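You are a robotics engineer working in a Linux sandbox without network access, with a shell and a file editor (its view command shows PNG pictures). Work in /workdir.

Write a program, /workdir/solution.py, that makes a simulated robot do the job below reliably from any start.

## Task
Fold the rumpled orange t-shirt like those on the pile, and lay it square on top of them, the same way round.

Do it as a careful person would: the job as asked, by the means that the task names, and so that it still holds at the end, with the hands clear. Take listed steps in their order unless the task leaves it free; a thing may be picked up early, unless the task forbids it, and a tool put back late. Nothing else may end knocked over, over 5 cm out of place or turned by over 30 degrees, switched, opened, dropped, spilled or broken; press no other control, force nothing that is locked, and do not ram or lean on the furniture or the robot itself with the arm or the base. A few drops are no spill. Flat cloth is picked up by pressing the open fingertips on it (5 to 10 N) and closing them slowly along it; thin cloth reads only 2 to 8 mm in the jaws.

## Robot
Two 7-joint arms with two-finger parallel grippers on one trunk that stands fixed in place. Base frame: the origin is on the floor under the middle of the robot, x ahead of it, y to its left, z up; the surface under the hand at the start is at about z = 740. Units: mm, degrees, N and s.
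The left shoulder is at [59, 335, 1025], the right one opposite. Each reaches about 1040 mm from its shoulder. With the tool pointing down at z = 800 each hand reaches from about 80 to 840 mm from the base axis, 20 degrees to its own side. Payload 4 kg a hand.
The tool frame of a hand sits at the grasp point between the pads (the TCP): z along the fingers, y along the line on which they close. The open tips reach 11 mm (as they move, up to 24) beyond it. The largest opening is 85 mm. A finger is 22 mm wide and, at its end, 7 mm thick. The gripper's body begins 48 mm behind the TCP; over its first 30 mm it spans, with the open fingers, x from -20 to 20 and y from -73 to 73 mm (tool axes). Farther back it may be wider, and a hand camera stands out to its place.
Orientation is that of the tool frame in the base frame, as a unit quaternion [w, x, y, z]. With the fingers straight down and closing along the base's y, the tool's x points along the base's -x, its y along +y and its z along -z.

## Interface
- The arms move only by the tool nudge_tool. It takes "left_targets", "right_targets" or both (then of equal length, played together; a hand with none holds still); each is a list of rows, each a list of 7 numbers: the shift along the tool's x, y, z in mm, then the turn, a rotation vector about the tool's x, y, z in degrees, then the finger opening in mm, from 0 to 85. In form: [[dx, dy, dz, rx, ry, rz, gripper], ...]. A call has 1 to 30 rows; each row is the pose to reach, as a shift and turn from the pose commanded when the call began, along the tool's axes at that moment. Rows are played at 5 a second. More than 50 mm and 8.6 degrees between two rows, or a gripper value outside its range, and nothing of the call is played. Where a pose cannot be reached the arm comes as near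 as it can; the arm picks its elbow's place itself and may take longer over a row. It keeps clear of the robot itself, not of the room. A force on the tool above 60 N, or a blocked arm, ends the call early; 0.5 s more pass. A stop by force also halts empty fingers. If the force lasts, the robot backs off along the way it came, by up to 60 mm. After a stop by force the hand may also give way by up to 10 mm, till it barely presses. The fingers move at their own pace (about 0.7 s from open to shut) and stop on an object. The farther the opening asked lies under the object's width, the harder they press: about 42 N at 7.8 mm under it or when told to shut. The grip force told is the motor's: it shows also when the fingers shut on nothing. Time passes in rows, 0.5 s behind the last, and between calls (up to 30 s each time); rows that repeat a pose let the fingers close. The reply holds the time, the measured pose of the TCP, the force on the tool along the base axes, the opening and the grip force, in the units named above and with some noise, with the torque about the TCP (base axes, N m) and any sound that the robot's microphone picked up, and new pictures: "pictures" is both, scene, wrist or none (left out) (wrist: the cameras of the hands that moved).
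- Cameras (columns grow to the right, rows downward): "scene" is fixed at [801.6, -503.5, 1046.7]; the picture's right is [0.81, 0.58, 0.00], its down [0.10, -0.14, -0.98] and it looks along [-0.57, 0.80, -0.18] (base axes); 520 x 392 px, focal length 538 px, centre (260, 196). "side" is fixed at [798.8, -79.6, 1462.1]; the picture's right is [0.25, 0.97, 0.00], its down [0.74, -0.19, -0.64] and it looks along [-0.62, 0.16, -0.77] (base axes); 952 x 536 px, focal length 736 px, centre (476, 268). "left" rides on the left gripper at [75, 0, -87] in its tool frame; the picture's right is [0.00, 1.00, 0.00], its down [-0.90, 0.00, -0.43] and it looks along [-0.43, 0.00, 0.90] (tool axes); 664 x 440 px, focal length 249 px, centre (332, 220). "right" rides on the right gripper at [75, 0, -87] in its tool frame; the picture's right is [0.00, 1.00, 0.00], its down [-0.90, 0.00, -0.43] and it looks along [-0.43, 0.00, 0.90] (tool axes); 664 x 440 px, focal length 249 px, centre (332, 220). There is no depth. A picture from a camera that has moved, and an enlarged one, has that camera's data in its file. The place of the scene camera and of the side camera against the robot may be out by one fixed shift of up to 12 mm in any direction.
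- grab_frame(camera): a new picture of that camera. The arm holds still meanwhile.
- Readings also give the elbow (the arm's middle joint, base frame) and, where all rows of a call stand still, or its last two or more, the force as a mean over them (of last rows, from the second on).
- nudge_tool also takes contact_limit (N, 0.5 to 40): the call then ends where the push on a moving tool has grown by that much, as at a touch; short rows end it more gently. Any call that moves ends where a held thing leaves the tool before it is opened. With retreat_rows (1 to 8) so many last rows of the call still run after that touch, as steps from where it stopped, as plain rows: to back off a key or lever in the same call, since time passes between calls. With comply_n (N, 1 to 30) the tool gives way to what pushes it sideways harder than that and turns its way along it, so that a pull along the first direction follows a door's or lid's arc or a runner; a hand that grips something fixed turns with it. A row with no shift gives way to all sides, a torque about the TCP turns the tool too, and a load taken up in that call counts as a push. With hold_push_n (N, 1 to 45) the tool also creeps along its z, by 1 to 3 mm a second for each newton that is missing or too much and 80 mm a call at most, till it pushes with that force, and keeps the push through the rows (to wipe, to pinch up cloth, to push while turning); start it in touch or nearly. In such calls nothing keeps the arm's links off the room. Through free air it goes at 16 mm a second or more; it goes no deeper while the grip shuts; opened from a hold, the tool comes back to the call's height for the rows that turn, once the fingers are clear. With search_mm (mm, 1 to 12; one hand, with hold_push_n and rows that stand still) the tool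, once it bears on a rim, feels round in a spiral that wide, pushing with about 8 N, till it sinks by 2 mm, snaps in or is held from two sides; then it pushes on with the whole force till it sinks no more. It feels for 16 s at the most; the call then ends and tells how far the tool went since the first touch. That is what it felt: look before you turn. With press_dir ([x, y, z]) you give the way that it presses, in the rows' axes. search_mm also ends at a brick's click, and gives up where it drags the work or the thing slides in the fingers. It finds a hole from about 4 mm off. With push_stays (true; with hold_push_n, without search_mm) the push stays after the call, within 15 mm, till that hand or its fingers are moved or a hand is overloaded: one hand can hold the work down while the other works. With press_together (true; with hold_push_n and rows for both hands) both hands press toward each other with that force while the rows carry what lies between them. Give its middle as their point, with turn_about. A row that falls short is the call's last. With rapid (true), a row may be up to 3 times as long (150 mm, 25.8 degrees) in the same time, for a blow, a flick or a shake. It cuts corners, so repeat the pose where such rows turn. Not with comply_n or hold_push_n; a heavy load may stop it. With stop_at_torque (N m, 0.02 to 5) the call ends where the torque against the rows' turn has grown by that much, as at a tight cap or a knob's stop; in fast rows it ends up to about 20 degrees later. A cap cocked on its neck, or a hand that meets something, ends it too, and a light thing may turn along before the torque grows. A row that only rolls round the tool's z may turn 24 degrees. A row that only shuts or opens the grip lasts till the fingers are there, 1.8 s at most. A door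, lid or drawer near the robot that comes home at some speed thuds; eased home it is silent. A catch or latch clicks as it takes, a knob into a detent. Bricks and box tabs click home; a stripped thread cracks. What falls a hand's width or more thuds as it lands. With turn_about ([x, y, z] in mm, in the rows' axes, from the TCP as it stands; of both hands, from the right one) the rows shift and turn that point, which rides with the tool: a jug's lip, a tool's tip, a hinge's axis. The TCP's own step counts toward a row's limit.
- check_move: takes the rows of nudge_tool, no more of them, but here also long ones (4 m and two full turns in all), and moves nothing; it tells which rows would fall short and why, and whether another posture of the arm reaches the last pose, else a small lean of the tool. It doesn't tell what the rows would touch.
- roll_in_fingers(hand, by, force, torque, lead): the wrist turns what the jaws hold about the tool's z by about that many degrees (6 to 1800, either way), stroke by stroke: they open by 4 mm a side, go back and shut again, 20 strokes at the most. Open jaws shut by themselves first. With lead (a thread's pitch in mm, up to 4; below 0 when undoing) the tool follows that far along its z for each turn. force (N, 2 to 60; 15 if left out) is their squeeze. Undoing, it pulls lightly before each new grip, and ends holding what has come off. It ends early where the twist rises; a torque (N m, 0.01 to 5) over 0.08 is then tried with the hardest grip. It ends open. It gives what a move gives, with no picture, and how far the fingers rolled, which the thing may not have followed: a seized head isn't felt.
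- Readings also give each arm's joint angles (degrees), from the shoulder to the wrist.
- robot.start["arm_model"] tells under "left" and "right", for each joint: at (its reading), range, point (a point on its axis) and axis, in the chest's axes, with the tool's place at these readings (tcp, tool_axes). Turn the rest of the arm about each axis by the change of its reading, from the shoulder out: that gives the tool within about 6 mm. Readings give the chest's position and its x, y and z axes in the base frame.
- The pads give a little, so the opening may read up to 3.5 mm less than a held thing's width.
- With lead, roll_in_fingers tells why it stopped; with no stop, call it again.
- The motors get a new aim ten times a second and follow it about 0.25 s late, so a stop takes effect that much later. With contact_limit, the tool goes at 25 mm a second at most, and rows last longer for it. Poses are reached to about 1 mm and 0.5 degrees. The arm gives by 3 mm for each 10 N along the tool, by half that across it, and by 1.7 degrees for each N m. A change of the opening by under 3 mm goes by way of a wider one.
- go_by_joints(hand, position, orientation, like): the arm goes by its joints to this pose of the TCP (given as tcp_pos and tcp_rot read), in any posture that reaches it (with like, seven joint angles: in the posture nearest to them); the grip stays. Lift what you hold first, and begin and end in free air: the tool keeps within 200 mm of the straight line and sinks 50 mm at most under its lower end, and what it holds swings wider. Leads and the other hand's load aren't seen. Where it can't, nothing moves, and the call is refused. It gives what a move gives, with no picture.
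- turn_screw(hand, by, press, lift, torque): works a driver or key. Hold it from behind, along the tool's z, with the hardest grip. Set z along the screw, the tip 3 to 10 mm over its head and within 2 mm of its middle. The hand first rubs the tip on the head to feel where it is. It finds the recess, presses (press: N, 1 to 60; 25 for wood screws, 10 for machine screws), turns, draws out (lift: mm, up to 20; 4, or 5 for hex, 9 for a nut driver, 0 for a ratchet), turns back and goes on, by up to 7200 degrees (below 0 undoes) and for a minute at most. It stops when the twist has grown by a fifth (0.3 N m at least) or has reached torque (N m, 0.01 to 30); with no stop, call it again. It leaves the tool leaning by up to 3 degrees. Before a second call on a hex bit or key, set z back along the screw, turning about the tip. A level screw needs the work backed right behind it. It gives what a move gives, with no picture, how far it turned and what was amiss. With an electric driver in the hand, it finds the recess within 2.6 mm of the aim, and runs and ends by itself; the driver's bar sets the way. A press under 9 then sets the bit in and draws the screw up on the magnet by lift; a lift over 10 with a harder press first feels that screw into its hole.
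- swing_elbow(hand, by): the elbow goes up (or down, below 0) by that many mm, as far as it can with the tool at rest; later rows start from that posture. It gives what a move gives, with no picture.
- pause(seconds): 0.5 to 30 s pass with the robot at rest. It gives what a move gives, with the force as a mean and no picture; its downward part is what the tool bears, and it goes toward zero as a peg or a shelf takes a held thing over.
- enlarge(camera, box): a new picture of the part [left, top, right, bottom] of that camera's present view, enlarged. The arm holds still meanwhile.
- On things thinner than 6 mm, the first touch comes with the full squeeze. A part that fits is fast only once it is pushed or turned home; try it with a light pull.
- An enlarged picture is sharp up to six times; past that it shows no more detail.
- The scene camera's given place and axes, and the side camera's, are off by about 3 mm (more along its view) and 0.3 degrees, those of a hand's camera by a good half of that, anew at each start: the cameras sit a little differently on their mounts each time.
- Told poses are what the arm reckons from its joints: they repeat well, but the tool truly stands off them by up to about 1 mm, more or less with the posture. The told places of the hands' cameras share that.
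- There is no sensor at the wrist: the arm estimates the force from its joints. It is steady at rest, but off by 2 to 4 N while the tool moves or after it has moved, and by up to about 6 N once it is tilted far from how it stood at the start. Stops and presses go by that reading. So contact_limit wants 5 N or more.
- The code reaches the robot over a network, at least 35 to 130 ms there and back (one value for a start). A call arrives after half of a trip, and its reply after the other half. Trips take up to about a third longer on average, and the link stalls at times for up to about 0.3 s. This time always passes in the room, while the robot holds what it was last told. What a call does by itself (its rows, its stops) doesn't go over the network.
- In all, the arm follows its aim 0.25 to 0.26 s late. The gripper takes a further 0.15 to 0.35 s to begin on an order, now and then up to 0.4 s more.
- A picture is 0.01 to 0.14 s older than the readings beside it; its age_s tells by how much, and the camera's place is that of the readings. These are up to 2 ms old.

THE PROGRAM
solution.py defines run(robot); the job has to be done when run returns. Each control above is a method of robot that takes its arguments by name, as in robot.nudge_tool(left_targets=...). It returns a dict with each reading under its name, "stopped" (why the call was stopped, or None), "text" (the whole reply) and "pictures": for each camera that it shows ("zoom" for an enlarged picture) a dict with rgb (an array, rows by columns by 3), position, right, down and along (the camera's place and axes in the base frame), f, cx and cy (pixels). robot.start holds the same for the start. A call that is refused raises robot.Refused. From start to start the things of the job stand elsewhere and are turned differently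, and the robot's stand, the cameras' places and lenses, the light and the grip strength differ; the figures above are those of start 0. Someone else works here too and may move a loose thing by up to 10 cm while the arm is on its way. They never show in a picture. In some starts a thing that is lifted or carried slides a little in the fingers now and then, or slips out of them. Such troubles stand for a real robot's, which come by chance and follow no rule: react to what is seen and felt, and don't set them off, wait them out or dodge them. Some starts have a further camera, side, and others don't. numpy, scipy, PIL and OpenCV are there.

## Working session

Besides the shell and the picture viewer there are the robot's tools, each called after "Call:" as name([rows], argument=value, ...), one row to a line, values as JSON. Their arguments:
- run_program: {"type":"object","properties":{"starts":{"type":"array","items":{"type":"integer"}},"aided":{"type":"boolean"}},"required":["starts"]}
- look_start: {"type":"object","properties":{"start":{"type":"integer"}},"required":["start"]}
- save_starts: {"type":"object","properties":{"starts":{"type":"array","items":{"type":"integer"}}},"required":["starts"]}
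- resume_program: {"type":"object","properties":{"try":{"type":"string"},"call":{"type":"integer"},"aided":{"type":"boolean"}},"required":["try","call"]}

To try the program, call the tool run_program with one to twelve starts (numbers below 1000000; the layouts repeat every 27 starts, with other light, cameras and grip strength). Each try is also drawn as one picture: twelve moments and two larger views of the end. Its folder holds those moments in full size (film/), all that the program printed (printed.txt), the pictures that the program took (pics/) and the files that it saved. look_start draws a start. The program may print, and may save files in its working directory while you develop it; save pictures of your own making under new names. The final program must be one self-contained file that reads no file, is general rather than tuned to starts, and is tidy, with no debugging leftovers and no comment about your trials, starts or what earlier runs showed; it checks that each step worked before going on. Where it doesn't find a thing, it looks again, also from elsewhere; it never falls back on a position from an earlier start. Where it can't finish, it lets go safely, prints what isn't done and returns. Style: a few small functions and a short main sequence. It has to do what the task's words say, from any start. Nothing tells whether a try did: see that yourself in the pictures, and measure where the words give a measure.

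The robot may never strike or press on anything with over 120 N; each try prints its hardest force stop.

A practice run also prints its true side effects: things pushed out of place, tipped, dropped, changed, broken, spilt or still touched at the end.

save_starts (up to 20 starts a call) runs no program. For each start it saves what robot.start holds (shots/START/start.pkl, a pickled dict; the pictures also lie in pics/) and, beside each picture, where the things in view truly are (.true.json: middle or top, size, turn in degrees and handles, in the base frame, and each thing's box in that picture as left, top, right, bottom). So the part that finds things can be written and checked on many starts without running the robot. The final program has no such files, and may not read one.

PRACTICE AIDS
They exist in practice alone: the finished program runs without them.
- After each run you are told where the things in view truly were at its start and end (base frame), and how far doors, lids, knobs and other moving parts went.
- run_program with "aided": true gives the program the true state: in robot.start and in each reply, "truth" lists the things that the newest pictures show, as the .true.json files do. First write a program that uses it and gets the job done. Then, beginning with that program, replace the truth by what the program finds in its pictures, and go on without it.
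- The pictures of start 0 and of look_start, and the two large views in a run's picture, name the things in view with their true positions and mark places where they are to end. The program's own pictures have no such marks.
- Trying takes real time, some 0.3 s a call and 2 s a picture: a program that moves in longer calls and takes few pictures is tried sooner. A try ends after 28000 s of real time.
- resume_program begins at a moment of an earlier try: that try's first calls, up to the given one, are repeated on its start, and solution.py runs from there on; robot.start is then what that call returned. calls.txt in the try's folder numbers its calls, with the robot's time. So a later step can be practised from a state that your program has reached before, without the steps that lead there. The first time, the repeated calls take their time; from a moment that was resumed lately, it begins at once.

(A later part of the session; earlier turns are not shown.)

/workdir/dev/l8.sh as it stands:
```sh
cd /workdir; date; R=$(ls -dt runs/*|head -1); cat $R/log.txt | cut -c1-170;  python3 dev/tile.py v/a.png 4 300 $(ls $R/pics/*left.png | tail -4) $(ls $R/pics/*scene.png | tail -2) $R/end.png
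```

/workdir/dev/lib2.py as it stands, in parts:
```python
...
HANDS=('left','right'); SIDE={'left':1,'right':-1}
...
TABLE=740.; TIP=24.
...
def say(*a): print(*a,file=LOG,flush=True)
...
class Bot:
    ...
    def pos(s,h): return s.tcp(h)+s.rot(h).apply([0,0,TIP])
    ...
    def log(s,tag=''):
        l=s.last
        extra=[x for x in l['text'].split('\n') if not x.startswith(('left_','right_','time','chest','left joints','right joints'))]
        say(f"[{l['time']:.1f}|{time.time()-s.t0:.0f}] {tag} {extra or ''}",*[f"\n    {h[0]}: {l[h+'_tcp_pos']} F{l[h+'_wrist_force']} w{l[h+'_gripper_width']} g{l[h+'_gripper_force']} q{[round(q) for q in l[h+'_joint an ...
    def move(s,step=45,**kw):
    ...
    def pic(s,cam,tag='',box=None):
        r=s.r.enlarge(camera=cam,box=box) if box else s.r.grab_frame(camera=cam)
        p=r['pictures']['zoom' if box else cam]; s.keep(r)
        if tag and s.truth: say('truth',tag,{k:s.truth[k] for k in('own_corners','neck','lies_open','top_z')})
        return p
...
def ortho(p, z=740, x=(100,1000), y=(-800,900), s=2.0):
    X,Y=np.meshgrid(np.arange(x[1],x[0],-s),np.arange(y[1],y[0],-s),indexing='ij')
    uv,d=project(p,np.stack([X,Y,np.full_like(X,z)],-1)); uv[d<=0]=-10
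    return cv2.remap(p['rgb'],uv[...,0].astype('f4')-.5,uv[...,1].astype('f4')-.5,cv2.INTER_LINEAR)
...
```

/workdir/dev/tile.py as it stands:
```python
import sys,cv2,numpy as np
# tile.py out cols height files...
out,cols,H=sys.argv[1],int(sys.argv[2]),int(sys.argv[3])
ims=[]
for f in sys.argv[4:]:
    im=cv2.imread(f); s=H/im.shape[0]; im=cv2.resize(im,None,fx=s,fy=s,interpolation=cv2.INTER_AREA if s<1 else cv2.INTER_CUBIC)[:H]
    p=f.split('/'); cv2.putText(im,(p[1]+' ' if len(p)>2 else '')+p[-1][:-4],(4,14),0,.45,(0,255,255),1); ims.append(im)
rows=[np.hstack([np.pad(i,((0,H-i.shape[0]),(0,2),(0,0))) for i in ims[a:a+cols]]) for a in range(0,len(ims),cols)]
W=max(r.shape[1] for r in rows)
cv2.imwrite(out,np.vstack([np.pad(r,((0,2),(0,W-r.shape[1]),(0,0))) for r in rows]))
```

View /workdir/v/a.png

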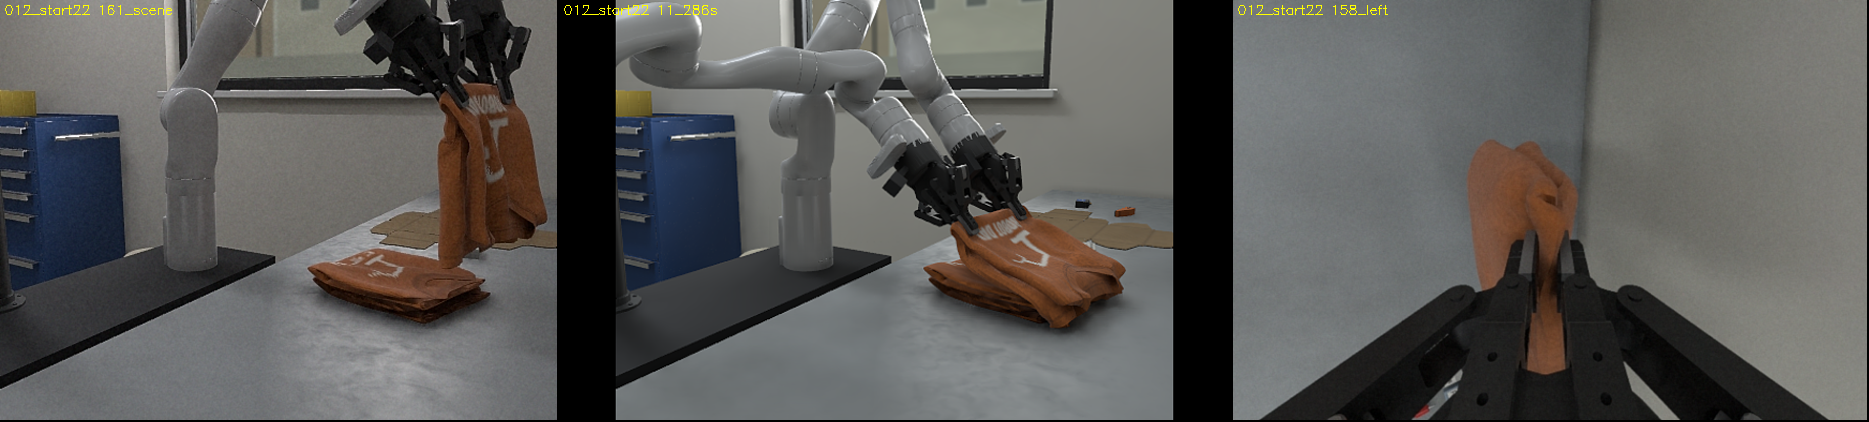

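```bash
cd /workdir; cat > dev/e9.py <<'E'
TILT,G,SLIDE=42,60,28
def corner(t,g):
    t=np.radians(t); back=13*(g/85)**2.5
    return -(g/2+7)*np.cos(t)-back*np.sin(t), -(g/2+7)*np.sin(t)+back*np.cos(t)
def run(robot):
    b=Bot(robot)
    E={'left':np.array([582,60.]),'right':np.array([582,-158.])}; inw={h:np.array([0,-SIDE[h]*1.]) for h in HANDS}
    def at(h,d,z,g): a,u=corner(TILT,g); return dict(p=[*(E[h]+(d-a)*inw[h]),z-u],tilt=inw[h]*TILT,g=g,yaw=180*SIDE[h])
    b.move(**{h:[at(h,-12,TABLE+100,G),at(h,-12,TABLE+4,G)] for h in HANDS}); b.log('Labove')
    b.move(**{h:[at(h,-12,TABLE-4,G)]*2+[at(h,SLIDE-12,TABLE-4,G)] for h in HANDS},step=8); b.log('Lslide')
    b.move(**{h:[at(h,SLIDE-8,TABLE+2,30),dict(g=0)] for h in HANDS}); b.log('Lshut'); b.pic('left')
    SP=np.linalg.norm(b.pos('left')-b.pos('right'))/2+18; say('SP',SP)
    b.move(step=30,**{h:[dict(p=[590,-49+SP*SIDE[h],800],tilt=inw[h]*50),dict(p=[630,-49+SP*SIDE[h],1030],tilt=inw[h]*55)] for h in HANDS}); b.log('Lup'); b.pic('left','up')
    P=np.array([440,384.]); u=np.array([np.sin(np.radians(12)),np.cos(np.radians(12))]); ax=np.array([u[1],-u[0]])
    w=lambda h,d,z,t=55,o=0:dict(p=[*(P+d*ax+SIDE[h]*(SP+o)*u),z],yaw=180*SIDE[h]-12,tilt=-u*SIDE[h]*t)
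    b.move(step=30,**{h:[w(h,110,1030)] for h in HANDS}); b.log('Lover'); b.pic('scene','hang')
    b.move(step=20,**{h:[w(h,110,960),w(h,50,915),w(h,-40,830),w(h,-85,800)] for h in HANDS}); b.log('Ldown')
    b.move(**{h:dict(g=30) for h in HANDS}); b.move(step=20,**{h:[w(h,-85,815,o=50),w(h,-85,900,o=60)] for h in HANDS})
    b.move(right=[dict(p=[400,0,1000]),dict(p=[430,-200,1100])],left=[dict(z=950),dict(p=[440,380,1100],yaw=180,g=85,tilt=(10,0))]); p=b.pic('left','end',box=[166,40,498,260]); b.pic('scene')
    cv2.imwrite('end.png',ortho(p,795,(260,620),(200,560),.8)[...,::-1])
E
cat dev/lib2.py dev/e9.py > solution.py; sed -i "s/4 300/3 380/; s/left.png | tail -4/left.png | tail -2/" dev/l8.sh
```

```text
(no output)
```

Call:
resume_program(try="010_start22", call=111, aided=true)

```text
start 22: the program crashed; ended at 275 s after 11 calls; force stops 0; side effects: none; picture: runs/013_start22/film.png
truly, at the start (base frame, mm): orange t-shirt middle [454.0, -1.0, 764.0], its own corners (two of the hem, then the upper outer ends) [[388.0, -21.0, 741.0], [413.0, -14.0, 742.0], [493.0, -42.0, 741.0], [365.0, 97.0, 741.0]], the middle of its top edge [494.0, 54.0, 742.0], 21% lying open; folded orange t-shirt middle [440.0, 384.0, 771.0], turned -102.0 degrees; folded orange t-shirt middle [450.0, 381.0, 750.0], turned -105.0 degrees
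truly, at the end (base frame, mm): orange t-shirt middle [431.0, 385.0, 794.0], its own corners (two of the hem, then the upper outer ends) [[558.0, 452.0, 792.0], [507.0, 253.0, 766.0], [439.0, 356.0, 786.0], [437.0, 483.0, 797.0]], the middle of its top edge [542.0, 357.0, 789.0], 30% lying open; sensor carton middle [490.0, 678.0, 750.0], turned -76.0 degrees; brown mailer right inner wall middle [350.0, 701.0, 741.0], turned to 0.0 degrees (shut 90.0, open 0.0); brown mailer right wall top middle [350.0, 735.0, 741.0], turned to 0.0 degrees (shut 90.0, open 0.0); folded orange t-shirt middle [440.0, 384.0, 771.0], turned -102.0 degrees; folded orange t-shirt middle [450.0, 381.0, 750.0], turned -105.0 degrees; brown mailer right outer wall middle [350.0, 770.0, 741.0], turned to -0.0 degrees (shut 90.0, open 0.0); brown mailer right back ear middle [437.0, 780.0, 741.0], turned to 0.0 degrees (shut 90.0, open 0.0); brown mailer right front ear middle [263.0, 780.0, 741.0], turned to -0.0 degrees (shut 90.0, open 0.0); brown mailer right lid wing middle [525.0, 790.0, 741.0], turned to 0.0 degrees (shut 90.0, open 0.0); brown mailer middle [350.0, 900.0, 741.0], turned -90.0 degrees; brown mailer back wall middle [438.0, 900.0, 741.0], turned to -0.0 degrees (shut 90.0, open 0.0); brown mailer lid middle [524.0, 900.0, 741.0], turned to -0.0 degrees (shut 90.0, open 0.0); brown mailer front wall middle [262.0, 900.0, 741.0], turned to 0.0 degrees (shut 90.0, open 0.0); brown mailer tuck flap middle [607.0, 900.0, 741.0], turned to -0.0 degrees (shut 90.0, open 0.0)
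truly, parts that move: brown mailer right inner wall turns from 90 (shut) to 0 (open) degrees: 0 at the start, 0 to 0 on the way, 0 at the end; brown mailer right lid wing turns from 90 (shut) to 0 (open) degrees: 0 at the start, 0 to 0 on the way, 0 at the end; brown mailer right outer wall turns from 90 (shut) to 0 (open) degrees: -0 at the start, -0 to -0 on the way, -0 at the end; brown mailer right back ear turns from 90 (shut) to 0 (open) degrees: 0 at the start, 0 to 0 on the way, 0 at the end; brown mailer right front ear turns from 90 (shut) to 0 (open) degrees: -0 at the start, -0 to -0 on the way, -0 at the end; brown mailer front wall turns from 90 (shut) to 0 (open) degrees: 0 at the start, 0 to 0 on the way, 0 at the end; brown mailer lid turns from 90 (shut) to 0 (open) degrees: -0 at the start, -0 to -0 on the way, -0 at the end; brown mailer tuck flap turns from 90 (shut) to 0 (open) degrees: -0 at the start, -0 to -0 on the way, -0 at the end
Traceback (most recent call last):
  File "solution.py", line 137, in run
    b.move(**{h:dict(g=30) for h in HANDS}); b.move(step=20,**{h:[w(h,-85,815,o=50),w(h,-85,900,o=60)] for h in HANDS})
                                             ~~~~~~^^^^^^^^^^^^^^^^^^^^^^^^^^^^^^^^^^^^^^^^^^^^^^^^^^^^^^^^^^^^^^^^^^^^
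  File "solution.py", line 67, in move
    if 'hold_push_n' not in kw and max(np.linalg.norm(rows[h][a:a+30][-1][:3]-s.pos(h)) for h in rows)>12: s.log('SHORT'); raise SystemError('short')
                                                                                                                           ^^^^^^^^^^^^^^^^^^^^^^^^^^
SystemError: short
```

```bash
bash /workdir/dev/l8.sh
```

```text
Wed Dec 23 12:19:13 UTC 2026
[255.4|5] Labove  
    l: [581.6, 55.4, 782.7] F[1.0, 0.9, -1.7] w60.8 g0.0 q[-15, 63, -41, 89, -12, 32, 6] 
    r: [582.9, -154.4, 782.5] F[1.1, 1.3, -0.9] w60.5 g0.1 q[-30, 67, -50, 89, 5, 38, 0]
[257.4|12] Lslide  
    l: [581.5, 29.6, 775.9] F[-1.7, 2.8, 2.3] w61.1 g0.9 q[-12, 64, -40, 88, -12, 30, 4] 
    r: [582.1, -127.9, 775.6] F[0.7, -2.6, 3.6] w60.8 g0.9 q[-27, 68, -49, 89, 4, 35, -1]
[259.4|24] Lshut  
    l: [582.5, 37.6, 772.8] F[-1.9, 0.9, 0.7] w7.0 g22.9 q[-13, 65, -41, 88, -12, 30, 5] 
    r: [581.9, -135.5, 772.8] F[-0.3, 1.4, -1.0] w7.0 g19.2 q[-28, 68, -49, 89, 4, 36, -1]
SP 88.4069707090197
[262.3|49] Lup  
    l: [627.4, 53.5, 1042.7] F[-0.3, -6.9, -1.7] w6.7 g20.6 q[-21, 51, -51, 70, -18, 60, -4] 
    r: [626.7, -151.1, 1044.7] F[-0.4, 9.4, -2.6] w7.0 g19.1 q[-34, 57, -64, 69, -6, 66, -7]
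truth up {'own_corners': [[671.0, 19.0, 852.0], [652.0, -158.0, 877.0], [648.0, -81.0, 962.0], [650.0, 41.0, 982.0]], 'neck': [685.0, -66.0, 875.0], 'lies_open': 0.14, 't
[265.8|86] Lover  
    l: [565.8, 463.4, 1046.8] F[-1.5, -11.1, 0.4] w6.7 g21.4 q[-52, 60, -52, 45, -7, 105, 23] 
    r: [527.8, 255.7, 1043.7] F[2.4, 12.0, -0.9] w7.0 g18.9 q[16, 44, -44, 79, -11, 20, -41]
truth hang {'own_corners': [[599.0, 433.0, 852.0], [552.0, 246.0, 876.0], [561.0, 326.0, 963.0], [585.0, 451.0, 983.0]], 'neck': [599.0, 334.0, 877.0], 'lies_open': 0.14,
[270.1|127] Ldown  
    l: [377.6, 507.8, 813.7] F[-2.5, -11.7, -0.1] w6.7 g21.1 q[-71, 70, -45, 79, 6, 86, 42] 
    r: [336.6, 296.1, 817.0] F[3.8, 13.8, -0.5] w7.0 g19.2 q[32, 62, -43, 107, -11, -32, -39]
[275.2|166] SHORT  
    l: [393.4, 577.2, 918.0] F[-1.0, 1.9, -0.2] w30.4 g0.1 q[-71, 64, -46, 63, 4, 104, 41] 
    r: [320.1, 227.1, 909.7] F[0.2, -1.0, -0.1] w30.1 g0.0 q[24, 45, -48, 118, -15, -24, -42][ WARN:0@0.034] global loadsave.cpp:275 findDecoder imread_('runs/013_start22/end.png'): can't open/read file: check file path/integrity
Traceback (most recent call last):
  File "/workdir/dev/tile.py", line 6, in <module>
    im=cv2.imread(f); s=H/im.shape[0]; im=cv2.resize(im,None,fx=s,fy=s,interpolation=cv2.INTER_AREA if s<1 else cv2.INTER_CUBIC)[:H]
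                          ^^^^^^^^
AttributeError: 'NoneType' object has no attribute 'shape'
```

View /workdir/v/a.png

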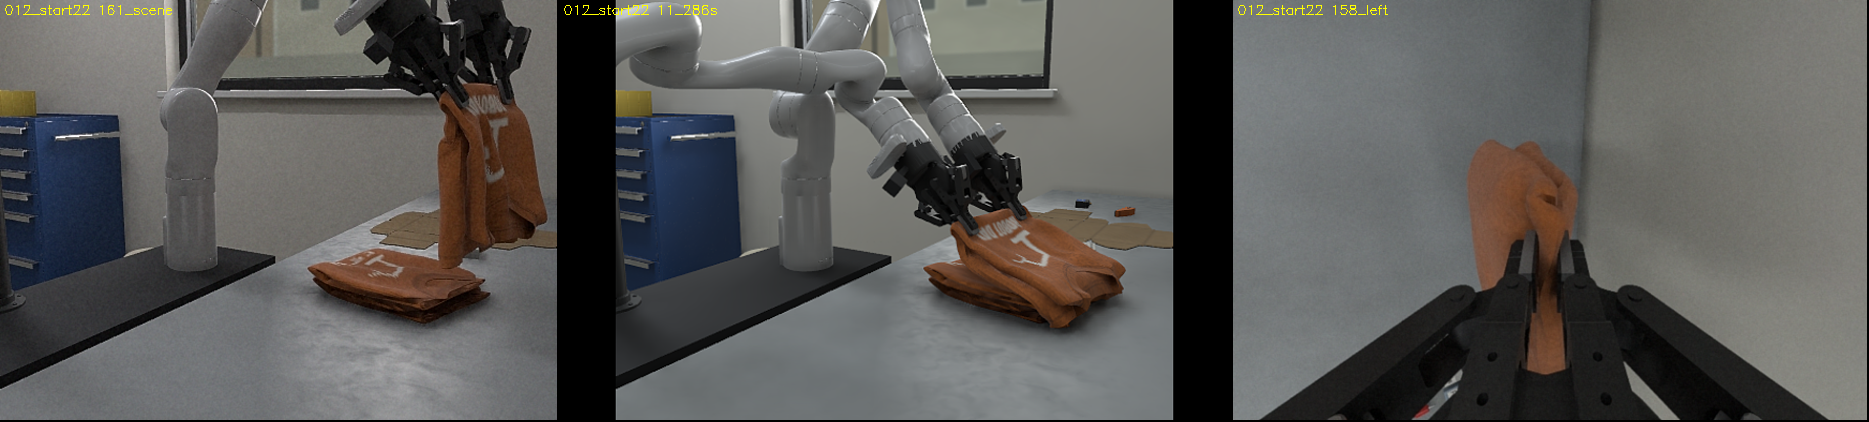

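```bash
cd /workdir && ls && ls runs dev && cat dev/lib2.py
```

```text
dev
pics
runs
shots
solution.py
start0
v
dev:
e1.py
e2.py
e3.py
e4.py
e5.py
e6.py
e7.py
e8.py
e9.py
l8.sh
last.sh
lib0.py
lib1.py
lib2.py
ortho.py
tile.py

runs:
003_start0
004_start0
004_start13
004_start21
004_start22
005_start22
006_start22
007_start22
008_start22
009_start22
010_start22
011_start22
012_start22
013_start22
import numpy as np, cv2, pickle, time
from scipy.spatial.transform import Rotation as Rot
HANDS=('left','right'); SIDE={'left':1,'right':-1}
DOWN=Rot.from_matrix([[-1,0,0],[0,1,0],[0,0,-1]])
TABLE=740.; TIP=24.
LOG=open('log.txt','w')
def say(*a): print(*a,file=LOG,flush=True)
def unit(v): v=np.asarray(v,float); return v/max(np.linalg.norm(v),1e-9)
def tilted(t): return Rot.from_rotvec([t[1],-t[0],0],degrees=True)
def reachable(h,v):
    v=v.copy(); sh=np.array([59,335*SIDE[h],1025.]); out=unit((v[:3]-sh)[:2])
    for _ in range(300):
        z=tilted(v[4:6]).apply([0,0,-1]); w=v[:3]-334*z-sh; d=np.linalg.norm(w)
        if d<700 and np.arccos(np.clip(w@z/d,-1,1))-np.arccos(np.clip((d*d+314**2-420**2)/(2*d*314),-1,1))<np.radians(105): break
        v[4:6]+=.25*out
    return v
def rot_of(v): return tilted(v[4:6])*Rot.from_euler('z',v[3],degrees=True)*DOWN
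KEY={'p':slice(0,3),'xy':slice(0,2),'z':2,'yaw':3,'tilt':slice(4,6),'g':6}
class Bot:
    def __init__(s,robot):
        s.r=robot; s.last=robot.start; s.t0=time.time(); s.truth=None; s.keep(robot.start); s.k=0
        s.grip={h:0.0 if robot.start[h+'_gripper_force']>4 else min(85,robot.start[h+'_gripper_width']) for h in HANDS}
    def keep(s,r):
        for t in r.get('truth',[]) or []:
            if t['name']=='orange t-shirt': s.truth=t
    def tcp(s,h): return np.array(s.last[h+'_tcp_pos'],float)
    def pos(s,h): return s.tcp(h)+s.rot(h).apply([0,0,TIP])
    def rot(s,h):
        w,x,y,z=s.last[h+'_tcp_rot']; return Rot.from_quat([x,y,z,w])
    def state(s,h):
        R=s.rot(h); z=R.apply([0,0,1]); t=unit(z[:2])*np.degrees(np.arccos(np.clip(-z[2],-1,1)))
        yaw=(tilted(t).inv()*R*DOWN.inv()).as_rotvec(degrees=True)[2]
        return np.array([*s.pos(h),((yaw*SIDE[h]+20)%360-20)*SIDE[h],*t,s.grip[h]])
    def log(s,tag=''):
        l=s.last
        extra=[x for x in l['text'].split('\n') if not x.startswith(('left_','right_','time','chest','left joints','right joints'))]
        say(f"[{l['time']:.1f}|{time.time()-s.t0:.0f}] {tag} {extra or ''}",*[f"\n    {h[0]}: {l[h+'_tcp_pos']} F{l[h+'_wrist_force']} w{l[h+'_gripper_width']} g{l[h+'_gripper_force']} q{[round(q) for q in l[h+'_joint angles']]}" for h in HANDS])
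    def move(s,step=45,**kw):
        ways={h:kw.pop(h) for h in HANDS if h in kw}
        ways={h:[w] if isinstance(w,dict) else w for h,w in ways.items()}
        turn=8*(3 if kw.get('rapid') else 1)
        cur={h:s.state(h) for h in ways}; rows={h:[] for h in ways}
        for i in range(max(map(len,ways.values()))):
            nxt={}
            for h in ways:
                n=cur[h].copy(); w=ways[h][min(i,len(ways[h])-1)]
                if 'p' in w: n[4:6]=0
                for k,v in w.items(): n[KEY[k]]=v
                nxt[h]=reachable(h,n)
            n=max(1,int(np.ceil(max(np.linalg.norm((nxt[h]-cur[h])[:3]) for h in ways)/step)))
            while True:
                seg={h:[cur[h]]+[reachable(h,cur[h]+(nxt[h]-cur[h])*k/n) for k in range(1,n+1)] for h in ways}
                worst=max(np.degrees((rot_of(a).inv()*rot_of(b)).magnitude()) for h in ways for a,b in zip(seg[h],seg[h][1:]))
                if worst<=turn or n>60: break
                n=max(n+1,int(n*worst/turn))
            for h in ways: rows[h]+=seg[h][1:]
            cur=nxt
        N=len(next(iter(rows.values())))
        for a in range(0,N,30):
            args={}
            for h in rows:
                p,R=s.tcp(h),s.rot(h).inv()
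                args[h+'_targets']=[[*map(float,R.apply(v[:3]-rot_of(v).apply([0,0,TIP])-p)),*map(float,(R*rot_of(v)).as_rotvec(degrees=True)),float(v[6])] for v in rows[h][a:a+30]]
                s.grip[h]=args[h+'_targets'][-1][6]
            s.last=s.r.nudge_tool(**args,**kw); s.keep(s.last)
            if s.last['stopped']: s.log('STOP'); break
            if 'hold_push_n' not in kw and max(np.linalg.norm(rows[h][a:a+30][-1][:3]-s.pos(h)) for h in rows)>12: s.log('SHORT'); raise SystemError('short')
        return s.last
    def pic(s,cam,tag='',box=None):
        r=s.r.enlarge(camera=cam,box=box) if box else s.r.grab_frame(camera=cam)
        p=r['pictures']['zoom' if box else cam]; s.keep(r)
        if tag and s.truth: say('truth',tag,{k:s.truth[k] for k in('own_corners','neck','lies_open','top_z')})
        return p
    def yaw_for(s,h,d,near=None):
        y=np.degrees(np.arctan2(d[1],d[0]))-90
        c=[y+180*k for k in range(-3,4) if 35<=(y+180*k)*SIDE[h]<=285]
        return min(c,key=lambda v:abs(v-(160*SIDE[h] if near is None else near)))
    def pinch(s,opening=36,steps=(18,0),force=7,near=None,follow=0,y=-60,z=10,tilt=None,**at):
        idle={h:dict(p=[430,y+380*SIDE[h],1230]) for h in HANDS if h not in at}
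        s.move(**idle,**{h:[dict(p=[*xy[:2],TABLE+80+z],yaw=s.yaw_for(h,d,near and near*SIDE[h]),g=opening,tilt=tilt[h] if tilt else (0,0)),dict(z=TABLE+z)] for h,(xy,d) in at.items()})
        s.move(**{h:[dict(xy=xy)]*3+[dict(g=g,xy=xy+follow*np.array(d)*(opening-g)/2) for g in steps] for h,(xy,d) in at.items()},hold_push_n=force); s.log('pinch')
    def home(s,y=0):
        s.move(**{h:[dict(p=[450,y+260*SIDE[h],max(1000,s.pos(h)[2])]),dict(p=[450,y+190*SIDE[h],1260],yaw=180*SIDE[h],tilt=(13,0),g=85)] for h in HANDS},rapid=True,step=80)
    def look(s,tag,y=0,z=745):
        s.home(y); s.log('home')
        ims=[ortho(s.pic(h,tag if h=='left' else '',box=[132+50*SIDE[h],0,532+50*SIDE[h],265]),z,(200,900),(y-450,y+550),1.) for h in HANDS]
        s.k+=1
        for h,im in zip(HANDS,ims): cv2.imwrite(f'o{s.k:02d}_{tag}_{h[0]}.png',im[...,::-1])
    def release(s,hands=HANDS,g=40):
        s.move(**{h:[dict(g=g)] for h in hands}); s.move(**{h:[dict(z=s.pos(h)[2]+90)] for h in hands})
    def stretch(s,most):
        a,b=s.pos('left'),s.pos('right'); u=unit(a-b); m=(a+b)/2
        s.move(left=dict(p=m+u*most/2),right=dict(p=m-u*most/2),step=10,contact_limit=5); s.log('stretch')
        return np.linalg.norm(s.pos('left')-s.pos('right'))
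def project(p, P):
    d=np.asarray(P,float)-np.asarray(p['position']); z=d@np.asarray(p['along'])
    return np.stack([p['cx']+p['f']*(d@np.asarray(p['right']))/z, p['cy']+p['f']*(d@np.asarray(p['down']))/z],-1), z
def ortho(p, z=740, x=(100,1000), y=(-800,900), s=2.0):
    X,Y=np.meshgrid(np.arange(x[1],x[0],-s),np.arange(y[1],y[0],-s),indexing='ij')
    uv,d=project(p,np.stack([X,Y,np.full_like(X,z)],-1)); uv[d<=0]=-10
    return cv2.remap(p['rgb'],uv[...,0].astype('f4')-.5,uv[...,1].astype('f4')-.5,cv2.INTER_LINEAR)
LIKE=[-10,10,-30,70,10,80,-30]
def unwind(b):
    for h in HANDS:
        v=np.array([400,230*SIDE[h],1200,180*SIDE[h],15,0,85.]); x,y,z,w=rot_of(v).as_quat()
        b.last=b.r.go_by_joints(hand=h,position=list(v[:3]),orientation=[w,x,y,z],like=LIKE); b.log('unwind')
from scipy import ndimage as ndi
def disk(r): return cv2.getStructuringElement(cv2.MORPH_ELLIPSE,(2*r+1,2*r+1))
def orange(im):
    f=cv2.GaussianBlur(im.astype('f4'),(0,0),1.2); ok=im.sum(2)>0
    f=f/np.median((f/(f.sum(2,keepdims=True)+1e-3))[ok],0)
    m=((f[...,0]-f[...,1])/(f.sum(2)+1)>.14).astype('u1')
    m=cv2.morphologyEx(m,cv2.MORPH_CLOSE,disk(3)); m=ndi.binary_fill_holes(m).astype('u1')
    return cv2.morphologyEx(m,cv2.MORPH_OPEN,disk(3))
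def outline(b,tag,y=-60,near=(520,-60),z=746,h='right'):
    b.look(tag,y,z); im=cv2.imread(f'o{b.k:02d}_{tag}_{h[0]}.png')[...,::-1]
    cs=[c[:,0] for c in cv2.findContours(orange(im),cv2.RETR_EXTERNAL,cv2.CHAIN_APPROX_NONE)[0] if cv2.contourArea(c)>8000]
    cs=[np.c_[900-c[:,1],y+550-c[:,0]].astype(float) for c in cs]
    return min(cs,key=lambda c:np.linalg.norm(c.mean(0)-near))
```

```bash
cd /workdir && cat dev/e6.py dev/e7.py dev/e9.py dev/ortho.py dev/tile.py dev/last.sh; ls runs/013_start22 runs/013_start22/*/
```

```text
K=np.array([300,-57.]); D=unit(np.array([775,-45.])-K); U=np.array([-D[1],D[0]])
def flap(b,h,e,s,half=100,tilt=30):
    inw=-s*U; c=e+10*inw
    b.pinch(follow=1,**{h:(c,inw)})
    p=b.pos(h)[:2]; r=(p-K)@U*s-half; o=p+r*inw; say('r',r)
    way=[dict(p=[*(o-r*np.cos(a)*inw),TABLE+6+16*a/np.pi+.85*r*np.sin(a)],tilt=-inw*tilt*a/np.pi) for a in np.linspace(0,np.pi,9)[1:]]
    b.move(step=25,**{h:way}); b.move(**{h:dict(g=30)}); q=b.pos(h)
    b.move(**{h:[dict(xy=q[:2]+25*inw,z=q[2]+45),dict(z=q[2]+100)]})
def pick(C,s,what):
    a=(C-K)@U*s; d=(C-K)@D
    if what=='sleeve': i=np.argmax(np.where(abs(d-115)<4,a,-1e9))
    else: i=np.argmax(np.where(abs(d-(d.max()-40))<4,a,-1e9))
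    return C[i]
def run(robot):
    b=Bot(robot)
    C=outline(b,'0')
    for h,s,what in (('right',-1,'sleeve'),('right',-1,'hem'),('left',1,'hem'),('left',1,'sleeve')):
        flap(b,h,pick(C,s,what),s); C=outline(b,h+what)
def run(robot):
    b=Bot(robot)
    C=outline(b,'0')
    K=np.array([303,-50.]); D=unit(np.array([775,-54.])-K); U=np.array([-D[1],D[0]])
    a=(C-K)@U; d=(C-K)@D; at={}
    for h in HANDS:
        e=C[np.argmin(np.where(abs(a-72*SIDE[h])<4,d,1e9))]; at[h]=(e+14*D,D)
    end=np.median(d[(d>400)&(abs(a)<70)]); say(at,end)
    b.pinch(follow=0,near=270,opening=40,tilt={h:(0,-8*SIDE[h]) for h in HANDS},**at)
    ways={}
    for h in HANDS:
        p=b.pos(h)[:2]; r=end/2-(p-K)@D; o=p+r*D
        ways[h]=[dict(p=[*(o-r*np.cos(t)*D),TABLE+6+22*t/np.pi+.8*r*np.sin(t)],tilt=(-15*t/np.pi,-8*SIDE[h])) for t in np.linspace(0,np.pi,11)[1:]]
    b.move(step=35,**ways); b.log('Lfold'); b.move(**{h:dict(g=30) for h in HANDS})
    b.move(**{h:[dict(xy=b.pos(h)[:2]+30*D,z=b.pos(h)[2]+25),dict(z=b.pos(h)[2]+100)] for h in HANDS})
    C=outline(b,'half',z=755)
    a=(C-K)@U; d=(C-K)@D; mid=(d.min()+d.max())/2
    e=C[np.argmax(np.where(abs(d-mid)<4,a,-1e9))]
    b.pinch(opening=60,steps=(40,20,0),z=25,left=(e-18*U,-U))
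    p=b.pos('left')
    b.move(step=30,left=[dict(p=p+[0,-15,90]),dict(p=p+[0,-60,180]),dict(p=p+[0,-100,300])],right=dict(p=[520,-380,1050],yaw=-270,tilt=(0,20))); b.log('Lup'); b.pic('right','up')
    b.move(step=25,left=[dict(p=p+[0,-200,240]),dict(p=p+[0,-120,170]),dict(p=p+[0,0,60]),dict(p=p+[0,60,15])]); b.log('Ldown')
    b.move(left=dict(g=45)); b.move(left=[dict(p=p+[0,80,45]),dict(p=p+[0,80,120])])
    outline(b,'moved',z=755)
TILT,G,SLIDE=42,60,28
def corner(t,g):
    t=np.radians(t); back=13*(g/85)**2.5
    return -(g/2+7)*np.cos(t)-back*np.sin(t), -(g/2+7)*np.sin(t)+back*np.cos(t)
def run(robot):
    b=Bot(robot)
    E={'left':np.array([582,60.]),'right':np.array([582,-158.])}; inw={h:np.array([0,-SIDE[h]*1.]) for h in HANDS}
    def at(h,d,z,g): a,u=corner(TILT,g); return dict(p=[*(E[h]+(d-a)*inw[h]),z-u],tilt=inw[h]*TILT,g=g,yaw=180*SIDE[h])
    b.move(**{h:[at(h,-12,TABLE+100,G),at(h,-12,TABLE+4,G)] for h in HANDS}); b.log('Labove')
    b.move(**{h:[at(h,-12,TABLE-4,G)]*2+[at(h,SLIDE-12,TABLE-4,G)] for h in HANDS},step=8); b.log('Lslide')
    b.move(**{h:[at(h,SLIDE-8,TABLE+2,30),dict(g=0)] for h in HANDS}); b.log('Lshut'); b.pic('left')
    SP=np.linalg.norm(b.pos('left')-b.pos('right'))/2+18; say('SP',SP)
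    b.move(step=30,**{h:[dict(p=[590,-49+SP*SIDE[h],800],tilt=inw[h]*50),dict(p=[630,-49+SP*SIDE[h],1030],tilt=inw[h]*55)] for h in HANDS}); b.log('Lup'); b.pic('left','up')
    P=np.array([440,384.]); u=np.array([np.sin(np.radians(12)),np.cos(np.radians(12))]); ax=np.array([u[1],-u[0]])
    w=lambda h,d,z,t=55,o=0:dict(p=[*(P+d*ax+SIDE[h]*(SP+o)*u),z],yaw=180*SIDE[h]-12,tilt=-u*SIDE[h]*t)
    b.move(step=30,**{h:[w(h,110,1030)] for h in HANDS}); b.log('Lover'); b.pic('scene','hang')
    b.move(step=20,**{h:[w(h,110,960),w(h,50,915),w(h,-40,830),w(h,-85,800)] for h in HANDS}); b.log('Ldown')
    b.move(**{h:dict(g=30) for h in HANDS}); b.move(step=20,**{h:[w(h,-85,815,o=50),w(h,-85,900,o=60)] for h in HANDS})
    b.move(right=[dict(p=[400,0,1000]),dict(p=[430,-200,1100])],left=[dict(z=950),dict(p=[440,380,1100],yaw=180,g=85,tilt=(10,0))]); p=b.pic('left','end',box=[166,40,498,260]); b.pic('scene')
    cv2.imwrite('end.png',ortho(p,795,(260,620),(200,560),.8)[...,::-1])
import numpy as np, cv2
def project(p, P):
    d=np.asarray(P,float)-np.asarray(p['position'])
    z=d@np.asarray(p['along'])
    return np.stack([p['cx']+p['f']*(d@np.asarray(p['right']))/z, p['cy']+p['f']*(d@np.asarray(p['down']))/z],-1), z
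def ortho(p, z=740, x=(100,1000), y=(-800,900), s=2.0):
    # image: up = +x, left = +y  (as seen from the robot)
    xs=np.arange(x[1],x[0],-s); ys=np.arange(y[1],y[0],-s)
    X,Y=np.meshgrid(xs,ys,indexing='ij')
    uv,d=project(p,np.stack([X,Y,np.full_like(X,z)],-1))
    uv[d<=0]=-10
    return cv2.remap(p['rgb'],uv[...,0].astype('f4')-.5,uv[...,1].astype('f4')-.5,cv2.INTER_LINEAR)
import json
def load(f):
    p=json.load(open(f[:-4]+'.json')); p={k:np.array(v) if isinstance(v,list) else v for k,v in p.items()}; p['rgb']=cv2.imread(f)[...,::-1].copy(); return p
def grid(im,x,y,s,step=50):
    im=im.copy()
    for X in range(int(np.ceil(x[0]/step))*step,int(x[1]),step):
        r=int((x[1]-X)/s); cv2.line(im,(0,r),(8,r),(255,255,0)); cv2.putText(im,str(X),(10,r+4),0,.35,(255,255,0))
        for Y in range(int(np.ceil(y[0]/step))*step,int(y[1]),step): cv2.circle(im,(int((y[1]-Y)/s),r),1,(0,255,255),-1)
    for Y in range(int(np.ceil(y[0]/step))*step,int(y[1]),step):
        c=int((y[1]-Y)/s); cv2.putText(im,str(Y),(c-12,im.shape[0]-4),0,.35,(255,255,0))
    return im
import sys,cv2,numpy as np
# tile.py out cols height files...
out,cols,H=sys.argv[1],int(sys.argv[2]),int(sys.argv[3])
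ims=[]
for f in sys.argv[4:]:
    im=cv2.imread(f); s=H/im.shape[0]; im=cv2.resize(im,None,fx=s,fy=s,interpolation=cv2.INTER_AREA if s<1 else cv2.INTER_CUBIC)[:H]
    p=f.split('/'); cv2.putText(im,(p[1]+' ' if len(p)>2 else '')+p[-1][:-4],(4,14),0,.45,(0,255,255),1); ims.append(im)
rows=[np.hstack([np.pad(i,((0,H-i.shape[0]),(0,2),(0,0))) for i in ims[a:a+cols]]) for a in range(0,len(ims),cols)]
W=max(r.shape[1] for r in rows)
cv2.imwrite(out,np.vstack([np.pad(r,((0,2),(0,W-r.shape[1]),(0,0))) for r in rows]))
cd /workdir; date; R=$(ls -dt runs/*|head -1); echo $R; grep -A2 -e pinch -e '] stretch' -e SHORT -e STOP -e '] L' $R/log.txt | grep -v -e w85 -e '^--' | cut -c1-150; grep truth $R/log.txt; grep enlarge $R/calls.txt | tail -12 | cut -d' ' -f1 | tr '\n' ' '
python3 - "$R" "$@" <<'P'
import sys,glob,cv2,numpy as np
R=sys.argv[1]; n=int(sys.argv[2]); c0,c1=int(sys.argv[3]),int(sys.argv[4])
ims=[cv2.imread(f)[90:640,c0:c1] for f in sorted(glob.glob(R+'/o*_l.png'))[-n:]]
cv2.imwrite('v/a.png',np.hstack(ims))
P
runs/013_start22:
calls.txt
film
film.png
log.txt
pics
printed.txt
solution.py

runs/013_start22/film/:
00_251s.png
01_251s.png
02_266s.png
03_266s.png
04_266s.png
05_266s.png
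06_266s.png
07_266s.png
08_266s.png
09_266s.png
10_275s.png
11_275s.png

runs/013_start22/pics/:
148_zoom.json
148_zoom.png
152_left.json
152_left.png
154_left.json
154_left.png
157_scene.json
157_scene.png
```

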